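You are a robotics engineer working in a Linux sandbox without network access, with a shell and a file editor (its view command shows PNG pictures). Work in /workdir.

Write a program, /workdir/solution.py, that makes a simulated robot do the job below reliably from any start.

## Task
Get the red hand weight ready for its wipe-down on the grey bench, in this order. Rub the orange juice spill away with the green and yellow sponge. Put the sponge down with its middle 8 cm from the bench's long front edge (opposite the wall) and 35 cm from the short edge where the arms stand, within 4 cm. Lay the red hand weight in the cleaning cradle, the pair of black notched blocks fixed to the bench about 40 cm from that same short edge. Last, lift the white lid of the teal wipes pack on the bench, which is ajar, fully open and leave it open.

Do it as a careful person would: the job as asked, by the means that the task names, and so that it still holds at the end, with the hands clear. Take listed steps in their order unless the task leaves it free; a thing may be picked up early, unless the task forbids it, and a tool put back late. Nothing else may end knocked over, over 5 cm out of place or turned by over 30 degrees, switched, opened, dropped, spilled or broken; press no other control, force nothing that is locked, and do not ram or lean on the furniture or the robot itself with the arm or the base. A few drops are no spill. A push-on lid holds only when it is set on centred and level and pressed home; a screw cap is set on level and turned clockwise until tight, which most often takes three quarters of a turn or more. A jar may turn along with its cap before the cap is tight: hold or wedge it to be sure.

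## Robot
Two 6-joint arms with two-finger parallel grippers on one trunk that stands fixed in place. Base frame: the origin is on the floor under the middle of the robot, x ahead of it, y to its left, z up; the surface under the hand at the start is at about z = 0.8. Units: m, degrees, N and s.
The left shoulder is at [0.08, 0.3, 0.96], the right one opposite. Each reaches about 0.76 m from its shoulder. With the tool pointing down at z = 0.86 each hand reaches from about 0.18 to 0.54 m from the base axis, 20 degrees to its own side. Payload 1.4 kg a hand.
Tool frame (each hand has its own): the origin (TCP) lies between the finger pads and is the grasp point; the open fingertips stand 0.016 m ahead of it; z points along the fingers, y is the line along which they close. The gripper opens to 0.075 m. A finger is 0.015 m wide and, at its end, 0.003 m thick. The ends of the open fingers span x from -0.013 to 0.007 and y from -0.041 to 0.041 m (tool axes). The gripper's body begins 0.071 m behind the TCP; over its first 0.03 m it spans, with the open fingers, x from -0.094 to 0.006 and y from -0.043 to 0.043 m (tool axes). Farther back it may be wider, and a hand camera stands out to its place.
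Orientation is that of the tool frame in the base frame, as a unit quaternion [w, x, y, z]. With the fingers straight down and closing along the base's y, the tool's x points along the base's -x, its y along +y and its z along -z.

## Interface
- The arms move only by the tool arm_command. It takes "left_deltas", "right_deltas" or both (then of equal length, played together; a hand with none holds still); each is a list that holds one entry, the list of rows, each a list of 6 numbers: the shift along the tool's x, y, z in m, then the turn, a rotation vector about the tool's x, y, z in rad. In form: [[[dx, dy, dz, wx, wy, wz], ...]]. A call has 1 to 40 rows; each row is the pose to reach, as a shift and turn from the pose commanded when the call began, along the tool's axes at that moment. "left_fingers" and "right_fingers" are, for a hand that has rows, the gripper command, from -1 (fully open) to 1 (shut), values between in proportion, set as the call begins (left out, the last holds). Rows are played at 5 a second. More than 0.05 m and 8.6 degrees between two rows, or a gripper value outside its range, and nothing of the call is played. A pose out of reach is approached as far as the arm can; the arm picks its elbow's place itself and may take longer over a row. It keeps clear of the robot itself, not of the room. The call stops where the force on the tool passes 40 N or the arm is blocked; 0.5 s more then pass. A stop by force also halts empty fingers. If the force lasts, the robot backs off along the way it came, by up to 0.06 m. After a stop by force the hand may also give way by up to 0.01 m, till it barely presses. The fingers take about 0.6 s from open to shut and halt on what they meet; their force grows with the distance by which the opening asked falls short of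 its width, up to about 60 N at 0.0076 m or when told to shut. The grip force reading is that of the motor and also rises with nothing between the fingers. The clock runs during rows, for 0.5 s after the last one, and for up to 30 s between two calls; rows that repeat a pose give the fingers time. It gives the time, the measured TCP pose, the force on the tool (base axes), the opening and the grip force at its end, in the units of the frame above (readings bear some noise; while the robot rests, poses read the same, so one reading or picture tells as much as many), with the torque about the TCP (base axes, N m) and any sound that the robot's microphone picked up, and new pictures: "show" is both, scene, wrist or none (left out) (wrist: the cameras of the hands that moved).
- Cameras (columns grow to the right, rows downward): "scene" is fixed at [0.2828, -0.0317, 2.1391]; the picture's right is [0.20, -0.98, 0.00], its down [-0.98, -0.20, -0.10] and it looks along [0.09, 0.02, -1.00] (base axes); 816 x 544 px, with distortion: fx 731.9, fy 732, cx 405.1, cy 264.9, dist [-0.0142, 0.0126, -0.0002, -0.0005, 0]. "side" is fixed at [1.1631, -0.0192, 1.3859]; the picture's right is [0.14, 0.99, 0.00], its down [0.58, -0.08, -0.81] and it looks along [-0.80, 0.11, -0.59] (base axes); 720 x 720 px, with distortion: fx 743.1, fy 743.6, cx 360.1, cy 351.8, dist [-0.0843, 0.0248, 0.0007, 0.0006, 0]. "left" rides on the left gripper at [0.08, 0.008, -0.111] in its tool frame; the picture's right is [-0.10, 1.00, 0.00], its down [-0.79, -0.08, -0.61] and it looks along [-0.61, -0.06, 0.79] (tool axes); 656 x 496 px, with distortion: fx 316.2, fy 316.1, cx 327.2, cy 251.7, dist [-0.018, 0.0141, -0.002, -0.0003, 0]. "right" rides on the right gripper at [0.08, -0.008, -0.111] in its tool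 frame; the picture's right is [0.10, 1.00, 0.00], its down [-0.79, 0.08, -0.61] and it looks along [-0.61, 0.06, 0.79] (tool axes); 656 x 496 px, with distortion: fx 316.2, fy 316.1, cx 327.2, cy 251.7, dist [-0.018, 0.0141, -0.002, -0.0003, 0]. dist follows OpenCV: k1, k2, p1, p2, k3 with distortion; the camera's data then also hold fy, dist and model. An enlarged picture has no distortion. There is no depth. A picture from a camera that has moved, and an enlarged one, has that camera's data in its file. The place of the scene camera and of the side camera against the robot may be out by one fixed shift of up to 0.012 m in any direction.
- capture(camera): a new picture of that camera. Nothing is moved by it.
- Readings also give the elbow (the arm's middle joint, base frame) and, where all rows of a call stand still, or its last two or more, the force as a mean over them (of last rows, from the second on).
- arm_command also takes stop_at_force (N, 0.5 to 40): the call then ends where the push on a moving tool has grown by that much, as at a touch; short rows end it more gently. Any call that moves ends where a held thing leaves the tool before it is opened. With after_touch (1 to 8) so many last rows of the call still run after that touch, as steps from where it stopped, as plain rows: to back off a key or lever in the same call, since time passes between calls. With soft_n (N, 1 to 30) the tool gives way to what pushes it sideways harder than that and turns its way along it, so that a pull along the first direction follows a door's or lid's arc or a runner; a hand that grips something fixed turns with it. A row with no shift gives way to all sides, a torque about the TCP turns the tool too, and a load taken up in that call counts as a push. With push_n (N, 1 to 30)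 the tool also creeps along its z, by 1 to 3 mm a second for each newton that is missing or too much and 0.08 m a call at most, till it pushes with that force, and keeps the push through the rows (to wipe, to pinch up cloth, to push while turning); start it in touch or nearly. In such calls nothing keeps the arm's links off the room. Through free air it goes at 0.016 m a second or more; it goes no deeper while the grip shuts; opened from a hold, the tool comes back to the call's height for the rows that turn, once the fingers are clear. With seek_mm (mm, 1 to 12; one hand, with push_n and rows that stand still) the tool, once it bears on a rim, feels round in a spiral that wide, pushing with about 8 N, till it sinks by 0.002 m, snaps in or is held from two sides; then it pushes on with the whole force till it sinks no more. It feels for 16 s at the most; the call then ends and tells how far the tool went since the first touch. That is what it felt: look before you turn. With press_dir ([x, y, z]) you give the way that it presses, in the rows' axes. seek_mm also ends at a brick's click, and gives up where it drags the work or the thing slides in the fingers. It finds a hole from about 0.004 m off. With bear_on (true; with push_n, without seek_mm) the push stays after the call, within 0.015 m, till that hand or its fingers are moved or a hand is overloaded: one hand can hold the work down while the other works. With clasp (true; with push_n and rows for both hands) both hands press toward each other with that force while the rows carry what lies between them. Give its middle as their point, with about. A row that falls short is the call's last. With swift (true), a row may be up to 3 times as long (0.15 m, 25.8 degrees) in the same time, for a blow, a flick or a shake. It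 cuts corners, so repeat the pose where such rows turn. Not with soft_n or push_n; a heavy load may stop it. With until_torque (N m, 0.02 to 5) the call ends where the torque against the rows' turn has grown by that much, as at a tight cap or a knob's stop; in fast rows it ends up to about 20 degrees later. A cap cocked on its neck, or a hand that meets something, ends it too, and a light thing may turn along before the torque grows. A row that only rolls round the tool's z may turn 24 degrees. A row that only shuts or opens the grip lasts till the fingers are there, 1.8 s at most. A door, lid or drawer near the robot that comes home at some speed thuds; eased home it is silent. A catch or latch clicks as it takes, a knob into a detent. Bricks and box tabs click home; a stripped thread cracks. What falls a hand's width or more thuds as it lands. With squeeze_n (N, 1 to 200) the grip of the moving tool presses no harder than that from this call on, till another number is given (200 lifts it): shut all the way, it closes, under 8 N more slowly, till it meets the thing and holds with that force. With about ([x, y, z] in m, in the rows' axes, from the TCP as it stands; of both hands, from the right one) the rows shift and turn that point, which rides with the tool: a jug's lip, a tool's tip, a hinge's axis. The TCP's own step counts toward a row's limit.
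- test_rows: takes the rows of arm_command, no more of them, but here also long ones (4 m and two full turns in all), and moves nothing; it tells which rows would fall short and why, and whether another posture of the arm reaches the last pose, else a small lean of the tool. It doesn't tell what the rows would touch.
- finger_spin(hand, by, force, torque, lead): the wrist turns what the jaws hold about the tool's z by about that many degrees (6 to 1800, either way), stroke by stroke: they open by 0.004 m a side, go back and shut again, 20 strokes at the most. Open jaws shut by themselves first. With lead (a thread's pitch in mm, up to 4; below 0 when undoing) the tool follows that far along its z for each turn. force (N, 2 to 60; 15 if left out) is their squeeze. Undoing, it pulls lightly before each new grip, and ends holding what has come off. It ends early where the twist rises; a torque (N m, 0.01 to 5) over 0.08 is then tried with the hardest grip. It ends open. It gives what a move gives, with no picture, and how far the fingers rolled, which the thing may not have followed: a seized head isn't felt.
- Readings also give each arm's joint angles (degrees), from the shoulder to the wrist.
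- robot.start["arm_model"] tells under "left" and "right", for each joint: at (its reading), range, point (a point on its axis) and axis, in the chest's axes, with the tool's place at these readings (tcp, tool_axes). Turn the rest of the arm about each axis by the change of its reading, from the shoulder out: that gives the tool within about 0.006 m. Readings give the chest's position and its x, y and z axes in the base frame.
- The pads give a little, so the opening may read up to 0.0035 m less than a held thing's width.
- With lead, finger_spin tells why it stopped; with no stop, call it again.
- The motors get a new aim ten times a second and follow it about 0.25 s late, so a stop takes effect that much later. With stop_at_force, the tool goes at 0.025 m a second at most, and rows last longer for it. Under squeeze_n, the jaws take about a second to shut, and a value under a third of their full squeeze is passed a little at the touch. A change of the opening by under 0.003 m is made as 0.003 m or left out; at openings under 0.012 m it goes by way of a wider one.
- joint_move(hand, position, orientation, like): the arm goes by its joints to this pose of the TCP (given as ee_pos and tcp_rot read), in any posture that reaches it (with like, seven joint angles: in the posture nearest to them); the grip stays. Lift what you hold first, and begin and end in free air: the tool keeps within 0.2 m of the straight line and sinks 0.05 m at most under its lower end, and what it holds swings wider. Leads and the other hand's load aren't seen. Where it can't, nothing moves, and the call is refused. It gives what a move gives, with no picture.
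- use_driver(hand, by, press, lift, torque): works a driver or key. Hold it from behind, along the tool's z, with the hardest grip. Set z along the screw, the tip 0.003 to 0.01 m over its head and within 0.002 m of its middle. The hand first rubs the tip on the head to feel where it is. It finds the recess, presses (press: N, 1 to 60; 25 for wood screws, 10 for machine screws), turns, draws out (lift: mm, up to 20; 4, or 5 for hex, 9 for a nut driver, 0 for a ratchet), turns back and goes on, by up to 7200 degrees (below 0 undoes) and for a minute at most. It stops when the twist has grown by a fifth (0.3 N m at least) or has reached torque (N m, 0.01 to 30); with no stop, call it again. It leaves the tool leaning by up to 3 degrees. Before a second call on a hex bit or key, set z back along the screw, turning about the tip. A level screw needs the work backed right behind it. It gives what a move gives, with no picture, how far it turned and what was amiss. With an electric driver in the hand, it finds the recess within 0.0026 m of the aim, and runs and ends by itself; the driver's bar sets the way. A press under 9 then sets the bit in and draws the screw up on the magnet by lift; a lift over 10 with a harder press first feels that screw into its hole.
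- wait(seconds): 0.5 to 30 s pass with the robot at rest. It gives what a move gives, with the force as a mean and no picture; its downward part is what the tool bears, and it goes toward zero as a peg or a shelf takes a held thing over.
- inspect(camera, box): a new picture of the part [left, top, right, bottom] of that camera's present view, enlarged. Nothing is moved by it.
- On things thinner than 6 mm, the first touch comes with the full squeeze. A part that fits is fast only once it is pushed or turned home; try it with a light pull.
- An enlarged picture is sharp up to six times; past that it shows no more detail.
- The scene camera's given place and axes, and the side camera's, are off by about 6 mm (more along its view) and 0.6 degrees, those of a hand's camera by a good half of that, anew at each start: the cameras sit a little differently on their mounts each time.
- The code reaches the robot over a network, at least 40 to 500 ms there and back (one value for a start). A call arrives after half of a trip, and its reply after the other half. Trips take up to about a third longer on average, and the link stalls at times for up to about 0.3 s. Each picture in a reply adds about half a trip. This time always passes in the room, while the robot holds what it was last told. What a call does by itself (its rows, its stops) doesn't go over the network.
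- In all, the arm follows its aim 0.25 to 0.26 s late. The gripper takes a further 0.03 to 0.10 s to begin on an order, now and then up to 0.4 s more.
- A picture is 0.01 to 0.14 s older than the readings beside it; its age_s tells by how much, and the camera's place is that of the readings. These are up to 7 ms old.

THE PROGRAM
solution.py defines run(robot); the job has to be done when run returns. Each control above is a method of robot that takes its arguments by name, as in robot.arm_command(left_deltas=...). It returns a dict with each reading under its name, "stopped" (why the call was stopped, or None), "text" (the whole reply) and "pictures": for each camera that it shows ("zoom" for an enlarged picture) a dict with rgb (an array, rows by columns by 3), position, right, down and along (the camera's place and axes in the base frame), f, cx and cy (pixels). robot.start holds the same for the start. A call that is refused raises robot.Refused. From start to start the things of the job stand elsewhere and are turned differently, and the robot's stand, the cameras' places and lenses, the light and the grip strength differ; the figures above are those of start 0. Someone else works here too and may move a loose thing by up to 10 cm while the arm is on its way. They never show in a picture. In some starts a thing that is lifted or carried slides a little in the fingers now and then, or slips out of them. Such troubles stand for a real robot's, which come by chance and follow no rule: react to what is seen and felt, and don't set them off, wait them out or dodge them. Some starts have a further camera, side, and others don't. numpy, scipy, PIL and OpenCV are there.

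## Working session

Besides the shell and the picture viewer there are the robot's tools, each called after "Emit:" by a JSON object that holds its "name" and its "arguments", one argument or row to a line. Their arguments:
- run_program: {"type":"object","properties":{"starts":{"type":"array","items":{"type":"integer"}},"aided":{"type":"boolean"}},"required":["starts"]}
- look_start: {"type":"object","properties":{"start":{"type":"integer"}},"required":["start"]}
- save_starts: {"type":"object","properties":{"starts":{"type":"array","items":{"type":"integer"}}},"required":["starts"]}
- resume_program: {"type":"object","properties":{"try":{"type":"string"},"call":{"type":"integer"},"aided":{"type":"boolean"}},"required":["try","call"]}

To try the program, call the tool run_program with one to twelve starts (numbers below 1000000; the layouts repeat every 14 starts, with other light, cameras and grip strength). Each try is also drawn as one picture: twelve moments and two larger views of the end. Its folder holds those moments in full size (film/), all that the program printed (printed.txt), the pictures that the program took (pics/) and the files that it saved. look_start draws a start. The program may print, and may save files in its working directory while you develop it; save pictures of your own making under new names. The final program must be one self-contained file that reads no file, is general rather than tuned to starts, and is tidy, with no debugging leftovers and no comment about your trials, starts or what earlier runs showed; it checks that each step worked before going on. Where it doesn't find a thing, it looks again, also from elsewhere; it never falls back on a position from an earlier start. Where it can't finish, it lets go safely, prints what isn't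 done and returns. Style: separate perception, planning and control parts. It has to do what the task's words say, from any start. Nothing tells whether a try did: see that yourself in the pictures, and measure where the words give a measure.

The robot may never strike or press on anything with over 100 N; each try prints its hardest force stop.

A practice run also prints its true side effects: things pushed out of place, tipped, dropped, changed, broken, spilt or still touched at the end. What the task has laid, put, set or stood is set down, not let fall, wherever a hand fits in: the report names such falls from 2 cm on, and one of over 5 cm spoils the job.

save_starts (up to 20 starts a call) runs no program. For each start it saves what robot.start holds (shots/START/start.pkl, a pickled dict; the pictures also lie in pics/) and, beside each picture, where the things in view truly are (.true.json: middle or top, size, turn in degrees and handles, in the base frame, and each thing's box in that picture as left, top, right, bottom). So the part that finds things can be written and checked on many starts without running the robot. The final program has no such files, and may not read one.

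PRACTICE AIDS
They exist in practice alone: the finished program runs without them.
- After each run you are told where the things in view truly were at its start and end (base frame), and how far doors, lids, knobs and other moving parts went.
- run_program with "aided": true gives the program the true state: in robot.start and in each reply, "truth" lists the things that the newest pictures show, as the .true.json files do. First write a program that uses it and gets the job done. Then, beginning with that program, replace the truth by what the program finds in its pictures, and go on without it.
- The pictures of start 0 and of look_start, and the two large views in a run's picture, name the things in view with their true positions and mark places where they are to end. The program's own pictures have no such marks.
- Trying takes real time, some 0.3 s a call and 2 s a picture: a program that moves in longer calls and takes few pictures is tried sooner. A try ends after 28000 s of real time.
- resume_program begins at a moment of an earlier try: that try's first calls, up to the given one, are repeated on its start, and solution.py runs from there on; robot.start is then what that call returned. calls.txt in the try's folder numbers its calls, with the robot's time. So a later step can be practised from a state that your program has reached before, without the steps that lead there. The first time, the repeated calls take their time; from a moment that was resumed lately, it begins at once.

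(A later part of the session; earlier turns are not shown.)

Emit:
{"name": "run_program", "arguments": {
  "starts": [43,45,1010,1016,1020,1070,1019,1018,1071,1067,1073,1062]
}}

```text
start 43: the program ran to its end; ended at 148 s after 69 calls; force stops 0; side effects: none; picture: runs/029_start43/film.png
truly, at the start (base frame, m): sponge middle [0.555, 0.287, 0.816]; hand weight middle [0.352, 0.177, 0.826], turned 151.0 degrees; right cleaning cradle top [0.68, -0.06, 0.804], turned 90.0 degrees; bench wipes pack lid middle [0.437, -0.045, 0.873], turned to 30.0 degrees (shut 0.0, open 150.0); dial middle [0.48, -0.33, 0.848], turned to 0.2 degrees (shut 0.0, open 355.0); kitchen timer middle [0.48, -0.33, 0.817], turned -180.0 degrees; paper cup middle [0.36, -0.33, 0.856], turned 90.0 degrees; wet wipe middle [0.43, -0.045, 0.834], its own corners [[0.448, 0.035, 0.833], [0.412, 0.035, 0.834], [0.412, -0.125, 0.834], [0.448, -0.125, 0.833]], 39% lying open; wipes pack middle [0.43, -0.045, 0.823], turned 180.0 degrees; kitchen scale tare button middle [0.745, -0.214, 0.819], slid to -0.0 (shut 0.0, open 0.002); kitchen scale middle [0.8, -0.3, 0.809], turned 180.0 degrees
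truly, at the end (base frame, m): sponge middle [0.631, 0.256, 0.816]; hand weight middle [0.679, -0.058, 0.833], turned 178.0 degrees; right cleaning cradle top [0.68, -0.06, 0.804], turned 90.0 degrees; bench wipes pack lid middle [0.506, -0.045, 0.865], turned to 150.0 degrees (shut 0.0, open 150.0); paper cup middle [0.36, -0.33, 0.856], turned 90.0 degrees; dial middle [0.48, -0.33, 0.848], turned to 0.2 degrees (shut 0.0, open 355.0); kitchen timer middle [0.48, -0.33, 0.817], turned -180.0 degrees; wet wipe middle [0.433, -0.045, 0.834], its own corners [[0.452, 0.035, 0.833], [0.416, 0.035, 0.834], [0.415, -0.125, 0.834], [0.451, -0.125, 0.833]], 39% lying open; wipes pack middle [0.433, -0.045, 0.823], turned 180.0 degrees
truly, parts that move: bench wipes pack lid turns from 0 (shut) to 150 (open) degrees: 30 at the start, 30 to 150 on the way, 150 at the end; dial turns from 0 (shut) to 355 (open) degrees: 0.2 at the start, 0.2 to 0.2 on the way, 0.2 at the end; kitchen scale tare button slides from 0 (shut) to 2 (open) mm: -0 at the start, -0 to -0 on the way, -0 at the end; right bench drawer slides from 0 (shut) to 360 (open) mm: 0 at the start, 0 to 0 on the way, 0 at the end; middle bench drawer slides from 0 (shut) to 360 (open) mm: 0 at the start, 0 to 0 on the way, 0 at the end
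All done.
calls 69 real 361

start 45: the program ran to its end; ended at 188 s after 78 calls; force stops 0; side effects: none; picture: runs/029_start45/film.png
truly, at the start (base frame, m): sponge middle [0.618, 0.23, 0.816]; hand weight middle [0.376, 0.136, 0.826], turned -28.0 degrees; right cleaning cradle top [0.68, -0.11, 0.804], turned 90.0 degrees; bench wipes pack lid middle [0.437, -0.095, 0.873], turned to 30.0 degrees (shut 0.0, open 150.0); dial middle [0.48, -0.38, 0.848], turned to 0.0 degrees (shut 0.0, open 355.0); kitchen timer middle [0.48, -0.38, 0.817], turned -180.0 degrees; paper cup middle [0.36, -0.38, 0.856], turned 90.0 degrees; wet wipe middle [0.43, -0.095, 0.834], its own corners [[0.448, -0.015, 0.833], [0.412, -0.015, 0.834], [0.412, -0.175, 0.834], [0.448, -0.175, 0.833]], 39% lying open; wipes pack middle [0.43, -0.095, 0.823], turned 180.0 degrees; kitchen scale tare button middle [0.745, -0.264, 0.819], slid to -0.0 (shut 0.0, open 0.002); kitchen scale middle [0.8, -0.35, 0.809], turned 180.0 degrees; right bench drawer middle [0.577, 0.12, 0.66], slid to 0.0 (shut 0.0, open 0.36)
truly, at the end (base frame, m): sponge middle [0.631, 0.219, 0.816]; hand weight middle [0.683, -0.107, 0.833], turned 0.0 degrees; right cleaning cradle top [0.68, -0.11, 0.804], turned 90.0 degrees; bench wipes pack lid middle [0.505, -0.095, 0.865], turned to 150.0 degrees (shut 0.0, open 150.0); paper cup middle [0.36, -0.38, 0.856], turned 90.0 degrees; dial middle [0.48, -0.38, 0.848], turned to 0.0 degrees (shut 0.0, open 355.0); kitchen timer middle [0.48, -0.38, 0.817], turned -180.0 degrees; wet wipe middle [0.432, -0.095, 0.834], its own corners [[0.45, -0.015, 0.833], [0.414, -0.015, 0.834], [0.414, -0.175, 0.834], [0.45, -0.175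, 0.833]], 39% lying open; wipes pack middle [0.432, -0.095, 0.823], turned -180.0 degrees
truly, parts that move: bench wipes pack lid turns from 0 (shut) to 150 (open) degrees: 30 at the start, 30 to 150 on the way, 150 at the end; dial turns from 0 (shut) to 355 (open) degrees: 0 at the start, 0 to 0 on the way, 0 at the end; kitchen scale tare button slides from 0 (shut) to 2 (open) mm: -0 at the start, -0 to -0 on the way, -0 at the end; right bench drawer slides from 0 (shut) to 360 (open) mm: 0 at the start, 0 to 0 on the way, 0 at the end; middle bench drawer slides from 0 (shut) to 360 (open) mm: 0 at the start, 0 to 0 on the way, 0 at the end
Setback: the weight has been moved
All done.
calls 78 real 404

start 1010: the program ran to its end; ended at 263 s after 127 calls; force stops 0; side effects: none; picture: runs/029_start1010/film.png
truly, at the start (base frame, m): sponge middle [0.639, 0.237, 0.816]; hand weight middle [0.447, 0.115, 0.826], turned 2.0 degrees; right cleaning cradle top [0.73, -0.11, 0.804], turned 90.0 degrees; bench wipes pack lid middle [0.487, -0.095, 0.873], turned to 30.0 degrees (shut 0.0, open 150.0); paper cup middle [0.41, -0.38, 0.856], turned 90.0 degrees; dial middle [0.53, -0.38, 0.848], turned to 0.0 degrees (shut 0.0, open 355.0); kitchen timer middle [0.53, -0.38, 0.817], turned -180.0 degrees; wet wipe middle [0.48, -0.095, 0.834], its own corners [[0.498, -0.015, 0.833], [0.462, -0.015, 0.834], [0.462, -0.175, 0.834], [0.498, -0.175, 0.833]], 39% lying open; wipes pack middle [0.48, -0.095, 0.823], turned 180.0 degrees; right bench drawer middle [0.627, 0.12, 0.66], slid to 0.0 (shut 0.0, open 0.36)
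truly, at the end (base frame, m): sponge middle [0.681, 0.211, 0.816]; hand weight middle [0.729, -0.11, 0.832], turned -1.0 degrees; right cleaning cradle top [0.73, -0.11, 0.804], turned 90.0 degrees; bench wipes pack lid middle [0.555, -0.095, 0.865], turned to 150.0 degrees (shut 0.0, open 150.0); paper cup middle [0.41, -0.38, 0.856], turned 90.0 degrees; dial middle [0.53, -0.38, 0.848], turned to 0.0 degrees (shut 0.0, open 355.0); kitchen timer middle [0.53, -0.38, 0.817], turned -180.0 degrees; wet wipe middle [0.483, -0.095, 0.834], its own corners [[0.501, -0.015, 0.833], [0.465, -0.015, 0.834], [0.465, -0.175, 0.834], [0.501, -0.175, 0.833]], 40% lying open; wipes pack middle [0.483, -0.095, 0.823], turned 180.0 degrees
truly, parts that move: bench wipes pack lid turns from 0 (shut) to 150 (open) degrees: 30 at the start, 30 to 150 on the way, 150 at the end; dial turns from 0 (shut) to 355 (open) degrees: 0 at the start, 0 to 0 on the way, 0 at the end; right bench drawer slides from 0 (shut) to 360 (open) mm: 0 at the start, 0 to 0 on the way, 0 at the end; middle bench drawer slides from 0 (shut) to 360 (open) mm: 0 at the start, 0 to 0 on the way, 0 at the end; kitchen scale tare button slides from 0 (shut) to 2 (open) mm: -0 at the start, -0 to -0 on the way, -0 at the end
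All done.
calls 127 real 779

start 1016: the program ran to its end; ended at 443 s after 255 calls; force stops 0; side effects: none; picture: runs/029_start1016/film.png
truly, at the start (base frame, m): sponge middle [0.567, 0.156, 0.816]; hand weight middle [0.384, 0.102, 0.826], turned 23.0 degrees; right cleaning cradle top [0.73, -0.16, 0.804], turned 90.0 degrees; bench wipes pack lid middle [0.487, -0.145, 0.873], turned to 30.0 degrees (shut 0.0, open 150.0); paper cup middle [0.41, -0.43, 0.856], turned 90.0 degrees; wet wipe middle [0.48, -0.145, 0.834], its own corners [[0.498, -0.065, 0.833], [0.462, -0.065, 0.834], [0.462, -0.225, 0.834], [0.498, -0.225, 0.833]], 39% lying open; wipes pack middle [0.48, -0.145, 0.823], turned 180.0 degrees; dial middle [0.53, -0.43, 0.848], turned to 0.0 degrees (shut 0.0, open 355.0); kitchen timer middle [0.53, -0.43, 0.817], turned -180.0 degrees; right bench drawer middle [0.627, 0.07, 0.66], slid to 0.0 (shut 0.0, open 0.36); kitchen scale tare button middle [0.795, -0.314, 0.819], slid to -0.0 (shut 0.0, open 0.002)
truly, at the end (base frame, m): sponge middle [0.681, 0.157, 0.816]; hand weight middle [0.73, -0.163, 0.832], turned 1.0 degrees; right cleaning cradle top [0.73, -0.16, 0.804], turned 90.0 degrees; bench wipes pack lid middle [0.471, -0.146, 0.855], turned to -0.0 degrees (shut 0.0, open 150.0); paper cup middle [0.41, -0.43, 0.856], turned 90.0 degrees; wipes pack middle [0.472, -0.146, 0.823], turned 177.0 degrees; dial middle [0.53, -0.43, 0.848], turned to 0.0 degrees (shut 0.0, open 355.0); kitchen timer middle [0.53, -0.43, 0.817], turned -180.0 degrees
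truly, parts that move: bench wipes pack lid turns from 0 (shut) to 150 (open) degrees: 30 at the start, -0 to 30 on the way, -0 at the end; dial turns from 0 (shut) to 355 (open) degrees: 0 at the start, 0 to 0 on the way, 0 at the end; right bench drawer slides from 0 (shut) to 360 (open) mm: 0 at the start, 0 to 0 on the way, 0 at the end; kitchen scale tare button slides from 0 (shut) to 2 (open) mm: -0 at the start, -0 to -0 on the way, -0 at the end
Not done: open the lid
calls 255 real 810

start 1020: the program ran to its end; ended at 150 s after 73 calls; force stops 0; side effects: none; picture: runs/029_start1020/film.png
truly, at the start (base frame, m): sponge middle [0.416, 0.246, 0.816]; hand weight middle [0.406, 0.086, 0.826], turned -78.0 degrees; right cleaning cradle top [0.73, -0.11, 0.804], turned 90.0 degrees; bench wipes pack lid middle [0.487, -0.095, 0.873], turned to 30.0 degrees (shut 0.0, open 150.0); paper cup middle [0.41, -0.38, 0.856], turned 90.0 degrees; dial middle [0.53, -0.38, 0.848], turned to 0.0 degrees (shut 0.0, open 355.0); kitchen timer middle [0.53, -0.38, 0.817], turned -180.0 degrees; wet wipe middle [0.48, -0.095, 0.834], its own corners [[0.498, -0.015, 0.833], [0.462, -0.015, 0.834], [0.462, -0.175, 0.834], [0.498, -0.175, 0.833]], 39% lying open; wipes pack middle [0.48, -0.095, 0.823], turned 180.0 degrees; right bench drawer middle [0.627, 0.12, 0.66], slid to 0.0 (shut 0.0, open 0.36)
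truly, at the end (base frame, m): sponge middle [0.688, 0.211, 0.816]; hand weight middle [0.73, -0.111, 0.832], turned -1.0 degrees; right cleaning cradle top [0.73, -0.11, 0.804], turned 90.0 degrees; bench wipes pack lid middle [0.559, -0.094, 0.865], turned to 150.0 degrees (shut 0.0, open 150.0); paper cup middle [0.41, -0.38, 0.856], turned 90.0 degrees; dial middle [0.53, -0.38, 0.848], turned to 0.0 degrees (shut 0.0, open 355.0); kitchen timer middle [0.53, -0.38, 0.817], turned -180.0 degrees; wet wipe middle [0.486, -0.095, 0.834], its own corners [[0.503, -0.015, 0.833], [0.467, -0.015, 0.834], [0.469, -0.175, 0.834], [0.505, -0.175, 0.833]], 39% lying open; wipes pack middle [0.486, -0.095, 0.823], turned -179.0 degrees
truly, parts that move: bench wipes pack lid turns from 0 (shut) to 150 (open) degrees: 30 at the start, 30 to 150 on the way, 150 at the end; dial turns from 0 (shut) to 355 (open) degrees: 0 at the start, 0 to 0 on the way, 0 at the end; right bench drawer slides from 0 (shut) to 360 (open) mm: 0 at the start, 0 to 0 on the way, 0 at the end; kitchen scale tare button slides from 0 (shut) to 2 (open) mm: -0 at the start, -0 to -0 on the way, -0 at the end
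All done.
calls 73 real 423

start 1070: the program ran to its end; ended at 167 s after 85 calls; force stops 0; side effects: none; picture: runs/029_start1070/film.png
truly, at the start (base frame, m): sponge middle [0.673, 0.244, 0.816]; cleaning bench top top [1.03, -0.09, 0.8], turned 90.0 degrees; hand weight middle [0.431, 0.118, 0.826], turned 36.0 degrees; right cleaning cradle top [0.73, -0.11, 0.804], turned 90.0 degrees; bench wipes pack lid middle [0.487, -0.095, 0.873], turned to 30.0 degrees (shut 0.0, open 150.0); paper cup middle [0.41, -0.38, 0.856], turned 90.0 degrees; dial middle [0.53, -0.38, 0.848], turned to 0.0 degrees (shut 0.0, open 355.0); kitchen timer middle [0.53, -0.38, 0.817], turned -180.0 degrees; wet wipe middle [0.48, -0.095, 0.834], its own corners [[0.498, -0.015, 0.833], [0.462, -0.015, 0.834], [0.462, -0.175, 0.834], [0.498, -0.175, 0.833]], 39% lying open; wipes pack middle [0.48, -0.095, 0.823], turned 180.0 degrees; right bench drawer middle [0.627, 0.12, 0.66], slid to 0.0 (shut 0.0, open 0.36)
truly, at the end (base frame, m): sponge middle [0.682, 0.212, 0.816]; cleaning bench top top [1.03, -0.09, 0.8], turned 90.0 degrees; hand weight middle [0.731, -0.106, 0.832], turned 180.0 degrees; right cleaning cradle top [0.73, -0.11, 0.804], turned 90.0 degrees; bench wipes pack lid middle [0.555, -0.094, 0.865], turned to 149.9 degrees (shut 0.0, open 150.0); paper cup middle [0.41, -0.38, 0.856], turned 90.0 degrees; dial middle [0.53, -0.38, 0.848], turned to 0.0 degrees (shut 0.0, open 355.0); kitchen timer middle [0.53, -0.38, 0.817], turned -180.0 degrees; wet wipe middle [0.483, -0.095, 0.834], its own corners [[0.5, -0.015, 0.833], [0.464, -0.016, 0.834], [0.466, -0.175, 0.834], [0.502, -0.175, 0.833]], 40% lying open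; wipes pack middle [0.483, -0.095, 0.823], turned -180.0 degrees
truly, parts that move: bench wipes pack lid turns from 0 (shut) to 150 (open) degrees: 30 at the start, 30 to 150 on the way, 149.9 at the end; dial turns from 0 (shut) to 355 (open) degrees: 0 at the start, 0 to 0 on the way, 0 at the end; right bench drawer slides from 0 (shut) to 360 (open) mm: 0 at the start, 0 to 0 on the way, 0 at the end; middle bench drawer slides from 0 (shut) to 360 (open) mm: 0 at the start, 0 to 0 on the way, 0 at the end; kitchen scale tare button slides from 0 (shut) to 2 (open) mm: -0 at the start, -0 to -0 on the way, -0 at the end
All done.
calls 85 real 423

start 1019: the program ran to its end; ended at 200 s after 96 calls; force stops 0; side effects: none; picture: runs/029_start1019/film.png
truly, at the start (base frame, m): sponge middle [0.52, 0.125, 0.816]; hand weight middle [0.442, 0.274, 0.826], turned -168.0 degrees; right cleaning cradle top [0.73, -0.06, 0.804], turned 90.0 degrees; bench wipes pack lid middle [0.487, -0.045, 0.873], turned to 30.0 degrees (shut 0.0, open 150.0); paper cup middle [0.41, -0.33, 0.856], turned 90.0 degrees; dial middle [0.53, -0.33, 0.848], turned to 0.0 degrees (shut 0.0, open 355.0); kitchen timer middle [0.53, -0.33, 0.817], turned -180.0 degrees; wet wipe middle [0.48, -0.045, 0.834], its own corners [[0.498, 0.035, 0.833], [0.462, 0.035, 0.834], [0.462, -0.125, 0.834], [0.498, -0.125, 0.833]], 39% lying open; wipes pack middle [0.48, -0.045, 0.823], turned 180.0 degrees; right bench drawer middle [0.627, 0.17, 0.66], slid to 0.0 (shut 0.0, open 0.36)
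truly, at the end (base frame, m): sponge middle [0.672, 0.267, 0.816]; cleaning bench top top [1.03, -0.04, 0.8], turned 90.0 degrees; hand weight middle [0.729, -0.063, 0.832], turned 0.0 degrees; right cleaning cradle top [0.73, -0.06, 0.804], turned 90.0 degrees; bench wipes pack lid middle [0.554, -0.045, 0.865], turned to 150.0 degrees (shut 0.0, open 150.0); paper cup middle [0.41, -0.33, 0.856], turned 90.0 degrees; dial middle [0.53, -0.33, 0.848], turned to 0.0 degrees (shut 0.0, open 355.0); kitchen timer middle [0.53, -0.33, 0.817], turned -180.0 degrees; wet wipe middle [0.481, -0.045, 0.834], its own corners [[0.499, 0.035, 0.833], [0.463, 0.035, 0.834], [0.464, -0.125, 0.834], [0.5, -0.125, 0.833]], 39% lying open; wipes pack middle [0.481, -0.045, 0.823], turned -180.0 degrees
truly, parts that move: bench wipes pack lid turns from 0 (shut) to 150 (open) degrees: 30 at the start, 30 to 150 on the way, 150 at the end; dial turns from 0 (shut) to 355 (open) degrees: 0 at the start, 0 to 0 on the way, 0 at the end; right bench drawer slides from 0 (shut) to 360 (open) mm: 0 at the start, 0 to 0 on the way, 0 at the end; kitchen scale tare button slides from 0 (shut) to 2 (open) mm: -0 at the start, -0 to -0 on the way, -0 at the end
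Setback: the weight can't be reached
Setback: the weight can't be reached
All done.
calls 96 real 452

start 1018: the program ran to its end; ended at 240 s after 121 calls; force stops 0; side effects: none; picture: runs/029_start1018/film.png
truly, at the start (base frame, m): sponge middle [0.68, 0.262, 0.816]; hand weight middle [0.476, 0.274, 0.826], turned 13.0 degrees; right cleaning cradle top [0.73, -0.06, 0.804], turned 90.0 degrees; bench wipes pack lid middle [0.487, -0.045, 0.873], turned to 30.0 degrees (shut 0.0, open 150.0); paper cup middle [0.41, -0.33, 0.856], turned 90.0 degrees; dial middle [0.53, -0.33, 0.848], turned to 0.0 degrees (shut 0.0, open 355.0); kitchen timer middle [0.53, -0.33, 0.817], turned -180.0 degrees; wet wipe middle [0.48, -0.045, 0.834], its own corners [[0.498, 0.035, 0.833], [0.462, 0.035, 0.834], [0.462, -0.125, 0.834], [0.498, -0.125, 0.833]], 39% lying open; wipes pack middle [0.48, -0.045, 0.823], turned 180.0 degrees; right bench drawer middle [0.627, 0.17, 0.66], slid to 0.0 (shut 0.0, open 0.36)
truly, at the end (base frame, m): sponge middle [0.688, 0.259, 0.816]; hand weight middle [0.729, -0.065, 0.833], turned -1.0 degrees; right cleaning cradle top [0.73, -0.06, 0.804], turned 90.0 degrees; bench wipes pack lid middle [0.555, -0.045, 0.865], turned to 149.9 degrees (shut 0.0, open 150.0); paper cup middle [0.41, -0.33, 0.856], turned 90.0 degrees; dial middle [0.53, -0.33, 0.848], turned to 0.0 degrees (shut 0.0, open 355.0); kitchen timer middle [0.53, -0.33, 0.817], turned -180.0 degrees; wet wipe middle [0.482, -0.045, 0.834], its own corners [[0.501, 0.035, 0.833], [0.465, 0.035, 0.834], [0.464, -0.125, 0.834], [0.5, -0.125, 0.833]], 40% lying open; wipes pack middle [0.483, -0.045, 0.823], turned 180.0 degrees
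truly, parts that move: bench wipes pack lid turns from 0 (shut) to 150 (open) degrees: 30 at the start, 30 to 150 on the way, 149.9 at the end; dial turns from 0 (shut) to 355 (open) degrees: 0 at the start, 0 to 0 on the way, 0 at the end; right bench drawer slides from 0 (shut) to 360 (open) mm: 0 at the start, 0 to 0 on the way, 0 at the end; kitchen scale tare button slides from 0 (shut) to 2 (open) mm: -0 at the start, -0 to -0 on the way, -0 at the end; middle bench drawer slides from 0 (shut) to 360 (open) mm: 0 at the start, 0 to 0 on the way, 0 at the end
Setback: stopped in row 9 (right hand): the held thing left the tool; the comma
All done.
calls 121 real 530

start 1071: the program ran to its end; ended at 136 s after 70 calls; force stops 0; side effects: none; picture: runs/029_start1071/film.png
truly, at the start (base frame, m): sponge middle [0.47, 0.136, 0.816]; cleaning bench top top [0.98, -0.09, 0.8], turned 90.0 degrees; hand weight middle [0.362, 0.151, 0.826], turned -174.0 degrees; right cleaning cradle top [0.68, -0.11, 0.804], turned 90.0 degrees; bench wipes pack lid middle [0.437, -0.095, 0.873], turned to 30.0 degrees (shut 0.0, open 150.0); dial middle [0.48, -0.38, 0.848], turned to 0.0 degrees (shut 0.0, open 355.0); kitchen timer middle [0.48, -0.38, 0.817], turned -180.0 degrees; paper cup middle [0.36, -0.38, 0.856], turned 90.0 degrees; wet wipe middle [0.43, -0.095, 0.834], its own corners [[0.448, -0.015, 0.833], [0.412, -0.015, 0.834], [0.412, -0.175, 0.834], [0.448, -0.175, 0.833]], 39% lying open; wipes pack middle [0.43, -0.095, 0.823], turned 180.0 degrees; kitchen scale tare button middle [0.745, -0.264, 0.819], slid to -0.0 (shut 0.0, open 0.002); kitchen scale middle [0.8, -0.35, 0.809], turned 180.0 degrees; right bench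 drawer middle [0.577, 0.12, 0.66], slid to 0.0 (shut 0.0, open 0.36)
truly, at the end (base frame, m): sponge middle [0.633, 0.207, 0.816]; cleaning bench top top [0.98, -0.09, 0.8], turned 90.0 degrees; hand weight middle [0.674, -0.106, 0.833], turned 179.0 degrees; right cleaning cradle top [0.68, -0.11, 0.804], turned 90.0 degrees; bench wipes pack lid middle [0.504, -0.095, 0.865], turned to 150.0 degrees (shut 0.0, open 150.0); paper cup middle [0.36, -0.38, 0.856], turned 90.0 degrees; dial middle [0.48, -0.38, 0.848], turned to 0.0 degrees (shut 0.0, open 355.0); kitchen timer middle [0.48, -0.38, 0.817], turned -180.0 degrees; wet wipe middle [0.431, -0.095, 0.834], its own corners [[0.45, -0.015, 0.833], [0.414, -0.015, 0.834], [0.413, -0.175, 0.834], [0.449, -0.175, 0.833]], 39% lying open; wipes pack middle [0.431, -0.095, 0.823], turned 180.0 degrees
truly, parts that move: bench wipes pack lid turns from 0 (shut) to 150 (open) degrees: 30 at the start, 30 to 150 on the way, 150 at the end; dial turns from 0 (shut) to 355 (open) degrees: 0 at the start, 0 to 0 on the way, 0 at the end; kitchen scale tare button slides from 0 (shut) to 2 (open) mm: -0 at the start, -0 to -0 on the way, -0 at the end; right bench drawer slides from 0 (shut) to 360 (open) mm: 0 at the start, 0 to 0 on the way, 0 at the end
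All done.
calls 70 real 330

start 1067: the program ran to its end; ended at 167 s after 76 calls; force stops 0; side effects: none; picture: runs/029_start1067/film.png
truly, at the start (base frame, m): sponge middle [0.618, 0.23, 0.816]; hand weight middle [0.376, 0.136, 0.826], turned -28.0 degrees; right cleaning cradle top [0.68, -0.11, 0.804], turned 90.0 degrees; bench wipes pack lid middle [0.437, -0.095, 0.873], turned to 30.0 degrees (shut 0.0, open 150.0); dial middle [0.48, -0.38, 0.848], turned to 0.0 degrees (shut 0.0, open 355.0); kitchen timer middle [0.48, -0.38, 0.817], turned -180.0 degrees; paper cup middle [0.36, -0.38, 0.856], turned 90.0 degrees; wet wipe middle [0.43, -0.095, 0.834], its own corners [[0.448, -0.015, 0.833], [0.412, -0.015, 0.834], [0.412, -0.175, 0.834], [0.448, -0.175, 0.833]], 39% lying open; wipes pack middle [0.43, -0.095, 0.823], turned 180.0 degrees; kitchen scale tare button middle [0.745, -0.264, 0.819], slid to -0.0 (shut 0.0, open 0.002); kitchen scale middle [0.8, -0.35, 0.809], turned 180.0 degrees; right bench drawer middle [0.577, 0.12, 0.66], slid to 0.0 (shut 0.0, open 0.36)
truly, at the end (base frame, m): sponge middle [0.616, 0.205, 0.816]; hand weight middle [0.68, -0.109, 0.832], turned 0.0 degrees; right cleaning cradle top [0.68, -0.11, 0.804], turned 90.0 degrees; bench wipes pack lid middle [0.505, -0.095, 0.865], turned to 150.0 degrees (shut 0.0, open 150.0); paper cup middle [0.36, -0.38, 0.856], turned 90.0 degrees; dial middle [0.48, -0.38, 0.848], turned to 0.0 degrees (shut 0.0, open 355.0); kitchen timer middle [0.48, -0.38, 0.817], turned -180.0 degrees; wet wipe middle [0.433, -0.095, 0.834], its own corners [[0.451, -0.015, 0.833], [0.415, -0.015, 0.834], [0.415, -0.175, 0.834], [0.451, -0.175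, 0.833]], 42% lying open; wipes pack middle [0.433, -0.095, 0.823], turned 180.0 degrees
truly, parts that move: bench wipes pack lid turns from 0 (shut) to 150 (open) degrees: 30 at the start, 30 to 150 on the way, 150 at the end; dial turns from 0 (shut) to 355 (open) degrees: 0 at the start, 0 to 0 on the way, 0 at the end; kitchen scale tare button slides from 0 (shut) to 2 (open) mm: -0 at the start, -0 to -0 on the way, -0 at the end; right bench drawer slides from 0 (shut) to 360 (open) mm: 0 at the start, 0 to 0 on the way, 0 at the end
All done.
calls 76 real 408

start 1073: the program ran to its end; ended at 213 s after 85 calls; force stops 0; side effects: none; picture: runs/029_start1073/film.png
truly, at the start (base frame, m): sponge middle [0.386, 0.164, 0.816]; hand weight middle [0.42, 0.05, 0.826], turned 90.0 degrees; right cleaning cradle top [0.68, -0.16, 0.804], turned 90.0 degrees; bench wipes pack lid middle [0.437, -0.145, 0.873], turned to 30.0 degrees (shut 0.0, open 150.0); paper cup middle [0.36, -0.43, 0.856], turned 90.0 degrees; dial middle [0.48, -0.43, 0.848], turned to 0.0 degrees (shut 0.0, open 355.0); wet wipe middle [0.43, -0.145, 0.834], its own corners [[0.448, -0.065, 0.833], [0.412, -0.065, 0.834], [0.412, -0.225, 0.834], [0.448, -0.225, 0.833]], 39% lying open; wipes pack middle [0.43, -0.145, 0.823], turned 180.0 degrees; kitchen timer middle [0.48, -0.43, 0.817], turned -180.0 degrees; kitchen scale tare button middle [0.745, -0.314, 0.819], slid to -0.0 (shut 0.0, open 0.002); right bench drawer middle [0.577, 0.07, 0.66], slid to 0.0 (shut 0.0, open 0.36); kitchen scale middle [0.8, -0.4, 0.809], turned 180.0 degrees
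truly, at the end (base frame, m): sponge middle [0.64, 0.154, 0.816]; hand weight middle [0.677, -0.163, 0.833], turned 180.0 degrees; right cleaning cradle top [0.68, -0.16, 0.804], turned 90.0 degrees; bench wipes pack lid middle [0.505, -0.145, 0.865], turned to 150.0 degrees (shut 0.0, open 150.0); paper cup middle [0.36, -0.43, 0.856], turned 90.0 degrees; wet wipe middle [0.432, -0.145, 0.834], its own corners [[0.45, -0.065, 0.833], [0.414, -0.065, 0.834], [0.415, -0.225, 0.834], [0.451, -0.225, 0.833]], 41% lying open; dial middle [0.48, -0.43, 0.848], turned to 0.0 degrees (shut 0.0, open 355.0); wipes pack middle [0.433, -0.145, 0.823], turned -180.0 degrees; kitchen timer middle [0.48, -0.43, 0.817], turned -180.0 degrees
truly, parts that move: bench wipes pack lid turns from 0 (shut) to 150 (open) degrees: 30 at the start, 30 to 150 on the way, 150 at the end; dial turns from 0 (shut) to 355 (open) degrees: 0 at the start, 0 to 0 on the way, 0 at the end; kitchen scale tare button slides from 0 (shut) to 2 (open) mm: -0 at the start, -0 to -0 on the way, -0 at the end; right bench drawer slides from 0 (shut) to 360 (open) mm: 0 at the start, 0 to 0 on the way, 0 at the end
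Setback: the weight has been moved
All done.
calls 85 real 485

start 1062: the program ran to its end; ended at 199 s after 97 calls; force stops 0; side effects: none; picture: runs/029_start1062/film.png
truly, at the start (base frame, m): sponge middle [0.416, 0.246, 0.816]; hand weight middle [0.406, 0.086, 0.826], turned -78.0 degrees; right cleaning cradle top [0.73, -0.11, 0.804], turned 90.0 degrees; bench wipes pack lid middle [0.487, -0.095, 0.873], turned to 30.0 degrees (shut 0.0, open 150.0); paper cup middle [0.41, -0.38, 0.856], turned 90.0 degrees; dial middle [0.53, -0.38, 0.848], turned to 0.0 degrees (shut 0.0, open 355.0); kitchen timer middle [0.53, -0.38, 0.817], turned -180.0 degrees; wet wipe middle [0.48, -0.095, 0.834], its own corners [[0.498, -0.015, 0.833], [0.462, -0.015, 0.834], [0.462, -0.175, 0.834], [0.498, -0.175, 0.833]], 39% lying open; wipes pack middle [0.48, -0.095, 0.823], turned 180.0 degrees; right bench drawer middle [0.627, 0.12, 0.66], slid to 0.0 (shut 0.0, open 0.36)
truly, at the end (base frame, m): sponge middle [0.689, 0.213, 0.816]; cleaning bench top top [1.03, -0.09, 0.8], turned 90.0 degrees; hand weight middle [0.73, -0.114, 0.832], turned -1.0 degrees; right cleaning cradle top [0.73, -0.11, 0.804], turned 90.0 degrees; bench wipes pack lid middle [0.555, -0.095, 0.865], turned to 150.0 degrees (shut 0.0, open 150.0); paper cup middle [0.41, -0.38, 0.856], turned 90.0 degrees; dial middle [0.53, -0.38, 0.848], turned to 0.0 degrees (shut 0.0, open 355.0); kitchen timer middle [0.53, -0.38, 0.817], turned -180.0 degrees; wet wipe middle [0.483, -0.096, 0.834], its own corners [[0.5, -0.015, 0.833], [0.464, -0.016, 0.834], [0.465, -0.176, 0.834], [0.501, -0.175, 0.833]], 42% lying open; wipes pack middle [0.482, -0.095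, 0.823], turned -180.0 degrees
truly, parts that move: bench wipes pack lid turns from 0 (shut) to 150 (open) degrees: 30 at the start, 30 to 150 on the way, 150 at the end; dial turns from 0 (shut) to 355 (open) degrees: 0 at the start, 0 to 0 on the way, 0 at the end; right bench drawer slides from 0 (shut) to 360 (open) mm: 0 at the start, 0 to 0 on the way, 0 at the end; kitchen scale tare button slides from 0 (shut) to 2 (open) mm: -0 at the start, -0 to -0 on the way, -0 at the end
Setback: the weight can't be reached
All done.
calls 97 real 538
```

```bash
cd /workdir; cat > dev/tr.sh <<'E'
grep -v "misplacement\|look_for_spill\|slide" /workdir/runs/$1/trace.txt | sed 's/ cradle T.*//; s/ mount.*//; s/T(\[//g; s/, 0\.8[0-9]*\] yaw//g' | cut -c1-190
E
sh dev/tr.sh 029_start1016 | sed -n 1,48p
```

```text
   [3] survey sponge 0.578, 0.164 172) weight 0.392, 0.112 112) pack 0.486, -0.14 90)
[3|6s] use_sponge
[3|6s] bring_weight right .
   [7] sight err [4.8 8.3 6.1] [ 1.3 -1.3 -0.2]
   [10] sight err [5.  7.1 5.4] [ 1.1 -1.3 -0.5]
   [10] approach Plan(0.15 t35 l-24) q [ 48.  38.  98.   9. -22. -65.] tilt 42
   [15] grasp p [0.391 0.112 0.827] F [-2.3, -4.7, 4.8] w 0.0288 g 56.8 off [-0.1  1.3 -0.7] [-0.1 -0.1  0. ]
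   [16] check_landed p [ 0.686 -0.146  0.825] F [-3.9, -0.3, 2.2] w 0.0288 g 56.7 off [-1.1  1.9 -2.6] [0.  0.1 0.3] q [  6.  68.  47.  22. -22.  30.]
   [21] survey sponge 0.578, 0.164 172) weight 0.68, -0.151 177) pack 0.478, -0.141 86)
[21|47s] use_sponge
   [25] sight err [13.3  3.7  4.9] [-0.5 -5.8 -2.3]
   [28] sight err [14.5  4.5  5.5] [-0.7 -5.9 -2.5]
   [28] approach Plan(0.71 t0.0 l0.0) q [-18.  34. 108.  -5.  -9.  -9.] tilt 50
   [31] sight err [14.5  4.8  6.1] [-0.9 -5.8 -2.6]
   STOP 34 stopped in row 3 (left hand): the held thing left the tool; the commanded pose is now the measured one
   [35] grasp p [0.563 0.163 0.829] F [-0.1, -0.3, 0.9] w 0.0372 g 5.5 off [ 7.1 -3.6  5.6] [-0.7 -1.2  0.1]
[35|64s] wipe left 4
   [36] check_landed p [0.673 0.133 0.824] F [-2.8, -0.6, 5.2] w 0.0374 g 6.1 off [-0.3  0.9  0.8] [-0.2  0.1 -0. ] q [-15.  59.  62.  15.   5.   3.]
   [42] check_landed p [0.671 0.167 0.827] F [0.4, -0.2, 4.2] w 0.0372 g 5.8 off [ 0.3 -1.2  4.1] [-0.1 -0.2  0. ] q [-13.  56.  68.  12.  -3.  -3.]
   [47] survey sponge 0.694, 0.164 169) weight 0.68, -0.151 177) pack 0.479, -0.141 86)
[48|104s] cradle_weight
[48|104s] bring_weight right .
   [52] sight err [1.2 0.7 7.6] [ 1.  -2.4 -0.7]
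   [57] sight err [0.8 2.  6.6] [ 1.  -2.4 -0.6]
   [58] approach Plan(0.11 t35 l36) q [  6.  68.  46.  24. -22.  29.] tilt 48
   [61] grasp p [ 0.68  -0.151  0.83 ] F [-4.7, -1.1, 0.9] w 0.0296 g 57.4 off [0.9 0.9 3.1] [ 0.3  0.2 -0.2]
   [62] check_landed p [0.531 0.052 0.839] F [5.8, 4.3, 2.8] w 0.0296 g 57.4 off [ 0.4 -3.1 11. ] [-0.6 -0.6  0.1] q [35. 56. 61. 29. -0. 19.]
   [67] survey sponge 0.694, 0.164 169) weight 0.536, 0.046 20) pack 0.478, -0.141 86)
[68|159s] cradle_weight
[68|159s] bring_weight right .
   [72] sight err [1.5 8.6 5.4] [ 1.2 -1.6 -0.4]
   [77] sight err [0.7 7.7 5.1] [ 1.6 -1.2 -0.3]
   [77] approach Plan(0.66 t35 l6) q [36. 56. 61. 29.  5. 16.] tilt 35
   [80] grasp p [0.535 0.046 0.827] F [-5.2, -4.4, -0.1] w 0.0288 g 57.3 off [ 0.7  0.5 -1. ] [-0.2 -0.2 -0. ]
   [81] check_landed p [ 0.735 -0.157  0.831] F [4.5, 1.1, -0.5] w 0.0284 g 57.2 off [-2.   1.3 -0.5] [-0.2  0.6 -0.1] q [  8.  67.  55.   7. -27. -85.]
   [82] measure_overhang -0.014240937722876011
   [83] check_landed p [ 0.737 -0.144  0.83 ] F [-1.0, 0.8, 0.7] w 0.0284 g 56.7 off [-0.5  0.2 -1.5] [-0.9  0.4 -0.7] q [ 10.  68.  54.   7. -25. -84.]
   [84] measure_overhang -0.0026477235004373975
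   [89] survey sponge 0.694, 0.164 169) weight 0.74, -0.162 90) pack 0.478, -0.141 86)
[90|203s] open_lid
   [94] sight err [10.7 11.   1.1] [ 1.8 -0.9  0. ]
   [98] sight err [10.1 11.8  1.5] [ 1.9 -0.6  0.3]
   [110] survey sponge 0.694, 0.164 169) weight 0.74, -0.162 90) pack 0.478, -0.141 86)
   [112] measure_lid 30.0
[112|232s] open_lid
   [116] sight err [10.4 10.5  1.8] [ 2.  -0.4  0.3]
   [128] survey sponge 0.694, 0.164 169) weight 0.74, -0.162 90) pack 0.478, -0.141 86)
   [130] measure_lid 30.0
```

View /workdir/runs/029_start1016/film.png

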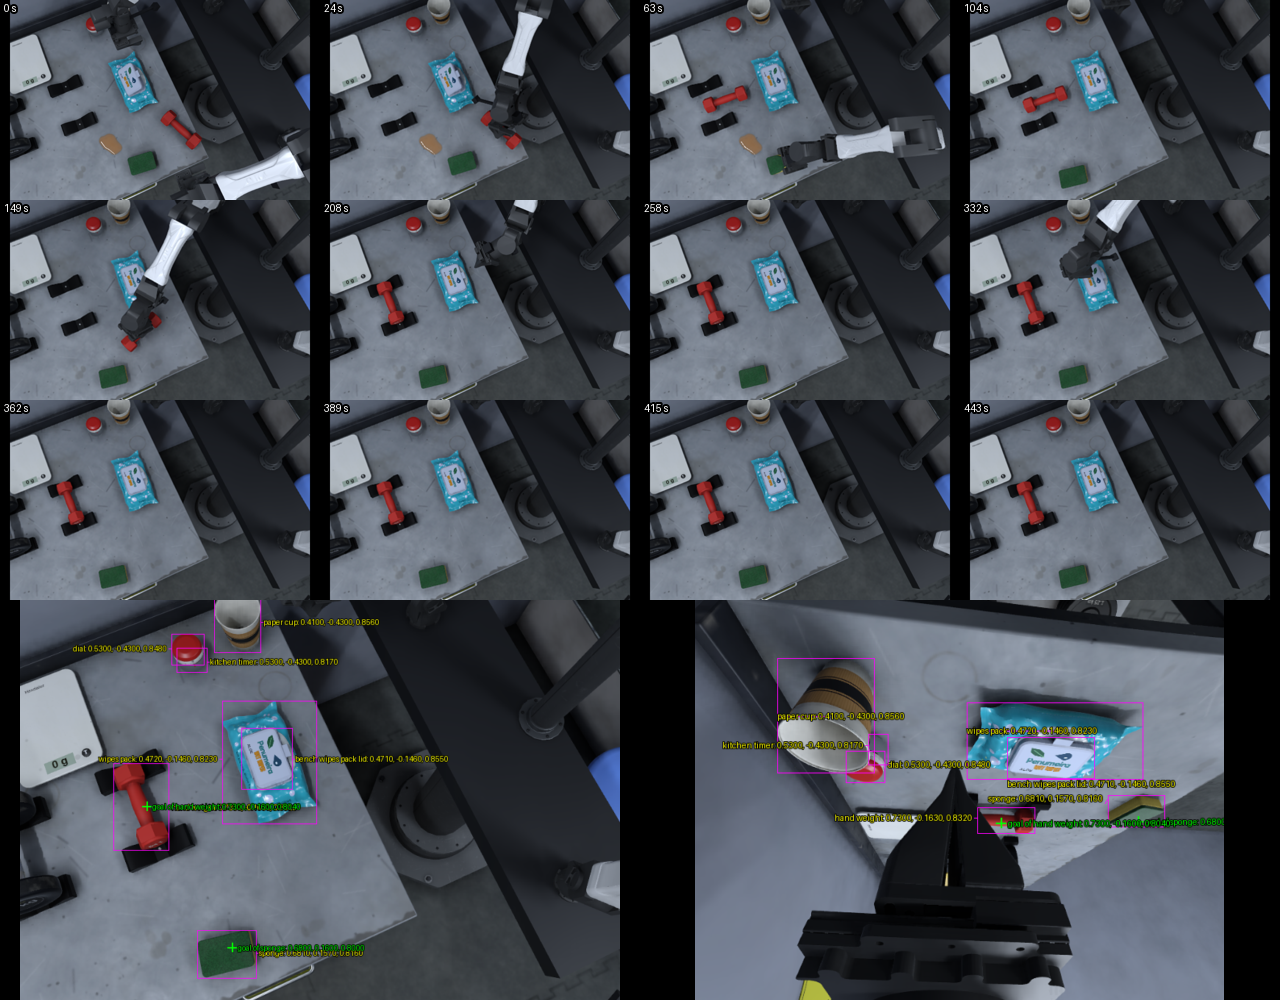

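```bash
cd /workdir; ls; wc -l src/*.py; ls runs | tail -15; cat dev/build.sh; cat dev/tr.sh
```

```text
dev
pics
runs
shots
solution.py
src
src_v1
start0
  167 src/a_geom.py
   98 src/b_see.py
  309 src/c_find.py
  399 src/d_plan.py
  239 src/e_arm.py
  293 src/f_job.py
   59 src/x_ctl0.py
   22 src/x_drag.py
   14 src/x_e1.py
   28 src/x_e2.py
   45 src/x_e3.py
   43 src/x_e4.py
   29 src/x_e5.py
   27 src/x_e6.py
   41 src/x_reg.py
   38 src/x_sab.py
   81 src/z_dev.py
 1932 total
023_start45
024_start43
024_start45
029_start1010
029_start1016
029_start1018
029_start1019
029_start1020
029_start1062
029_start1067
029_start1070
029_start1071
029_start1073
029_start43
029_start45
cd /workdir; cat src/a_geom.py src/b_see.py src/c_find.py src/d_plan.py src/e_arm.py src/f_job.py $([ "$1" = final ] || echo src/z_dev.py) > solution.py; python3 -c "import ast;ast.parse(open('solution.py').read())"; wc -l solution.py
grep -v "misplacement\|look_for_spill\|slide" /workdir/runs/$1/trace.txt | sed 's/ cradle T.*//; s/ mount.*//; s/T(\[//g; s/, 0\.8[0-9]*\] yaw//g' | cut -c1-190
```

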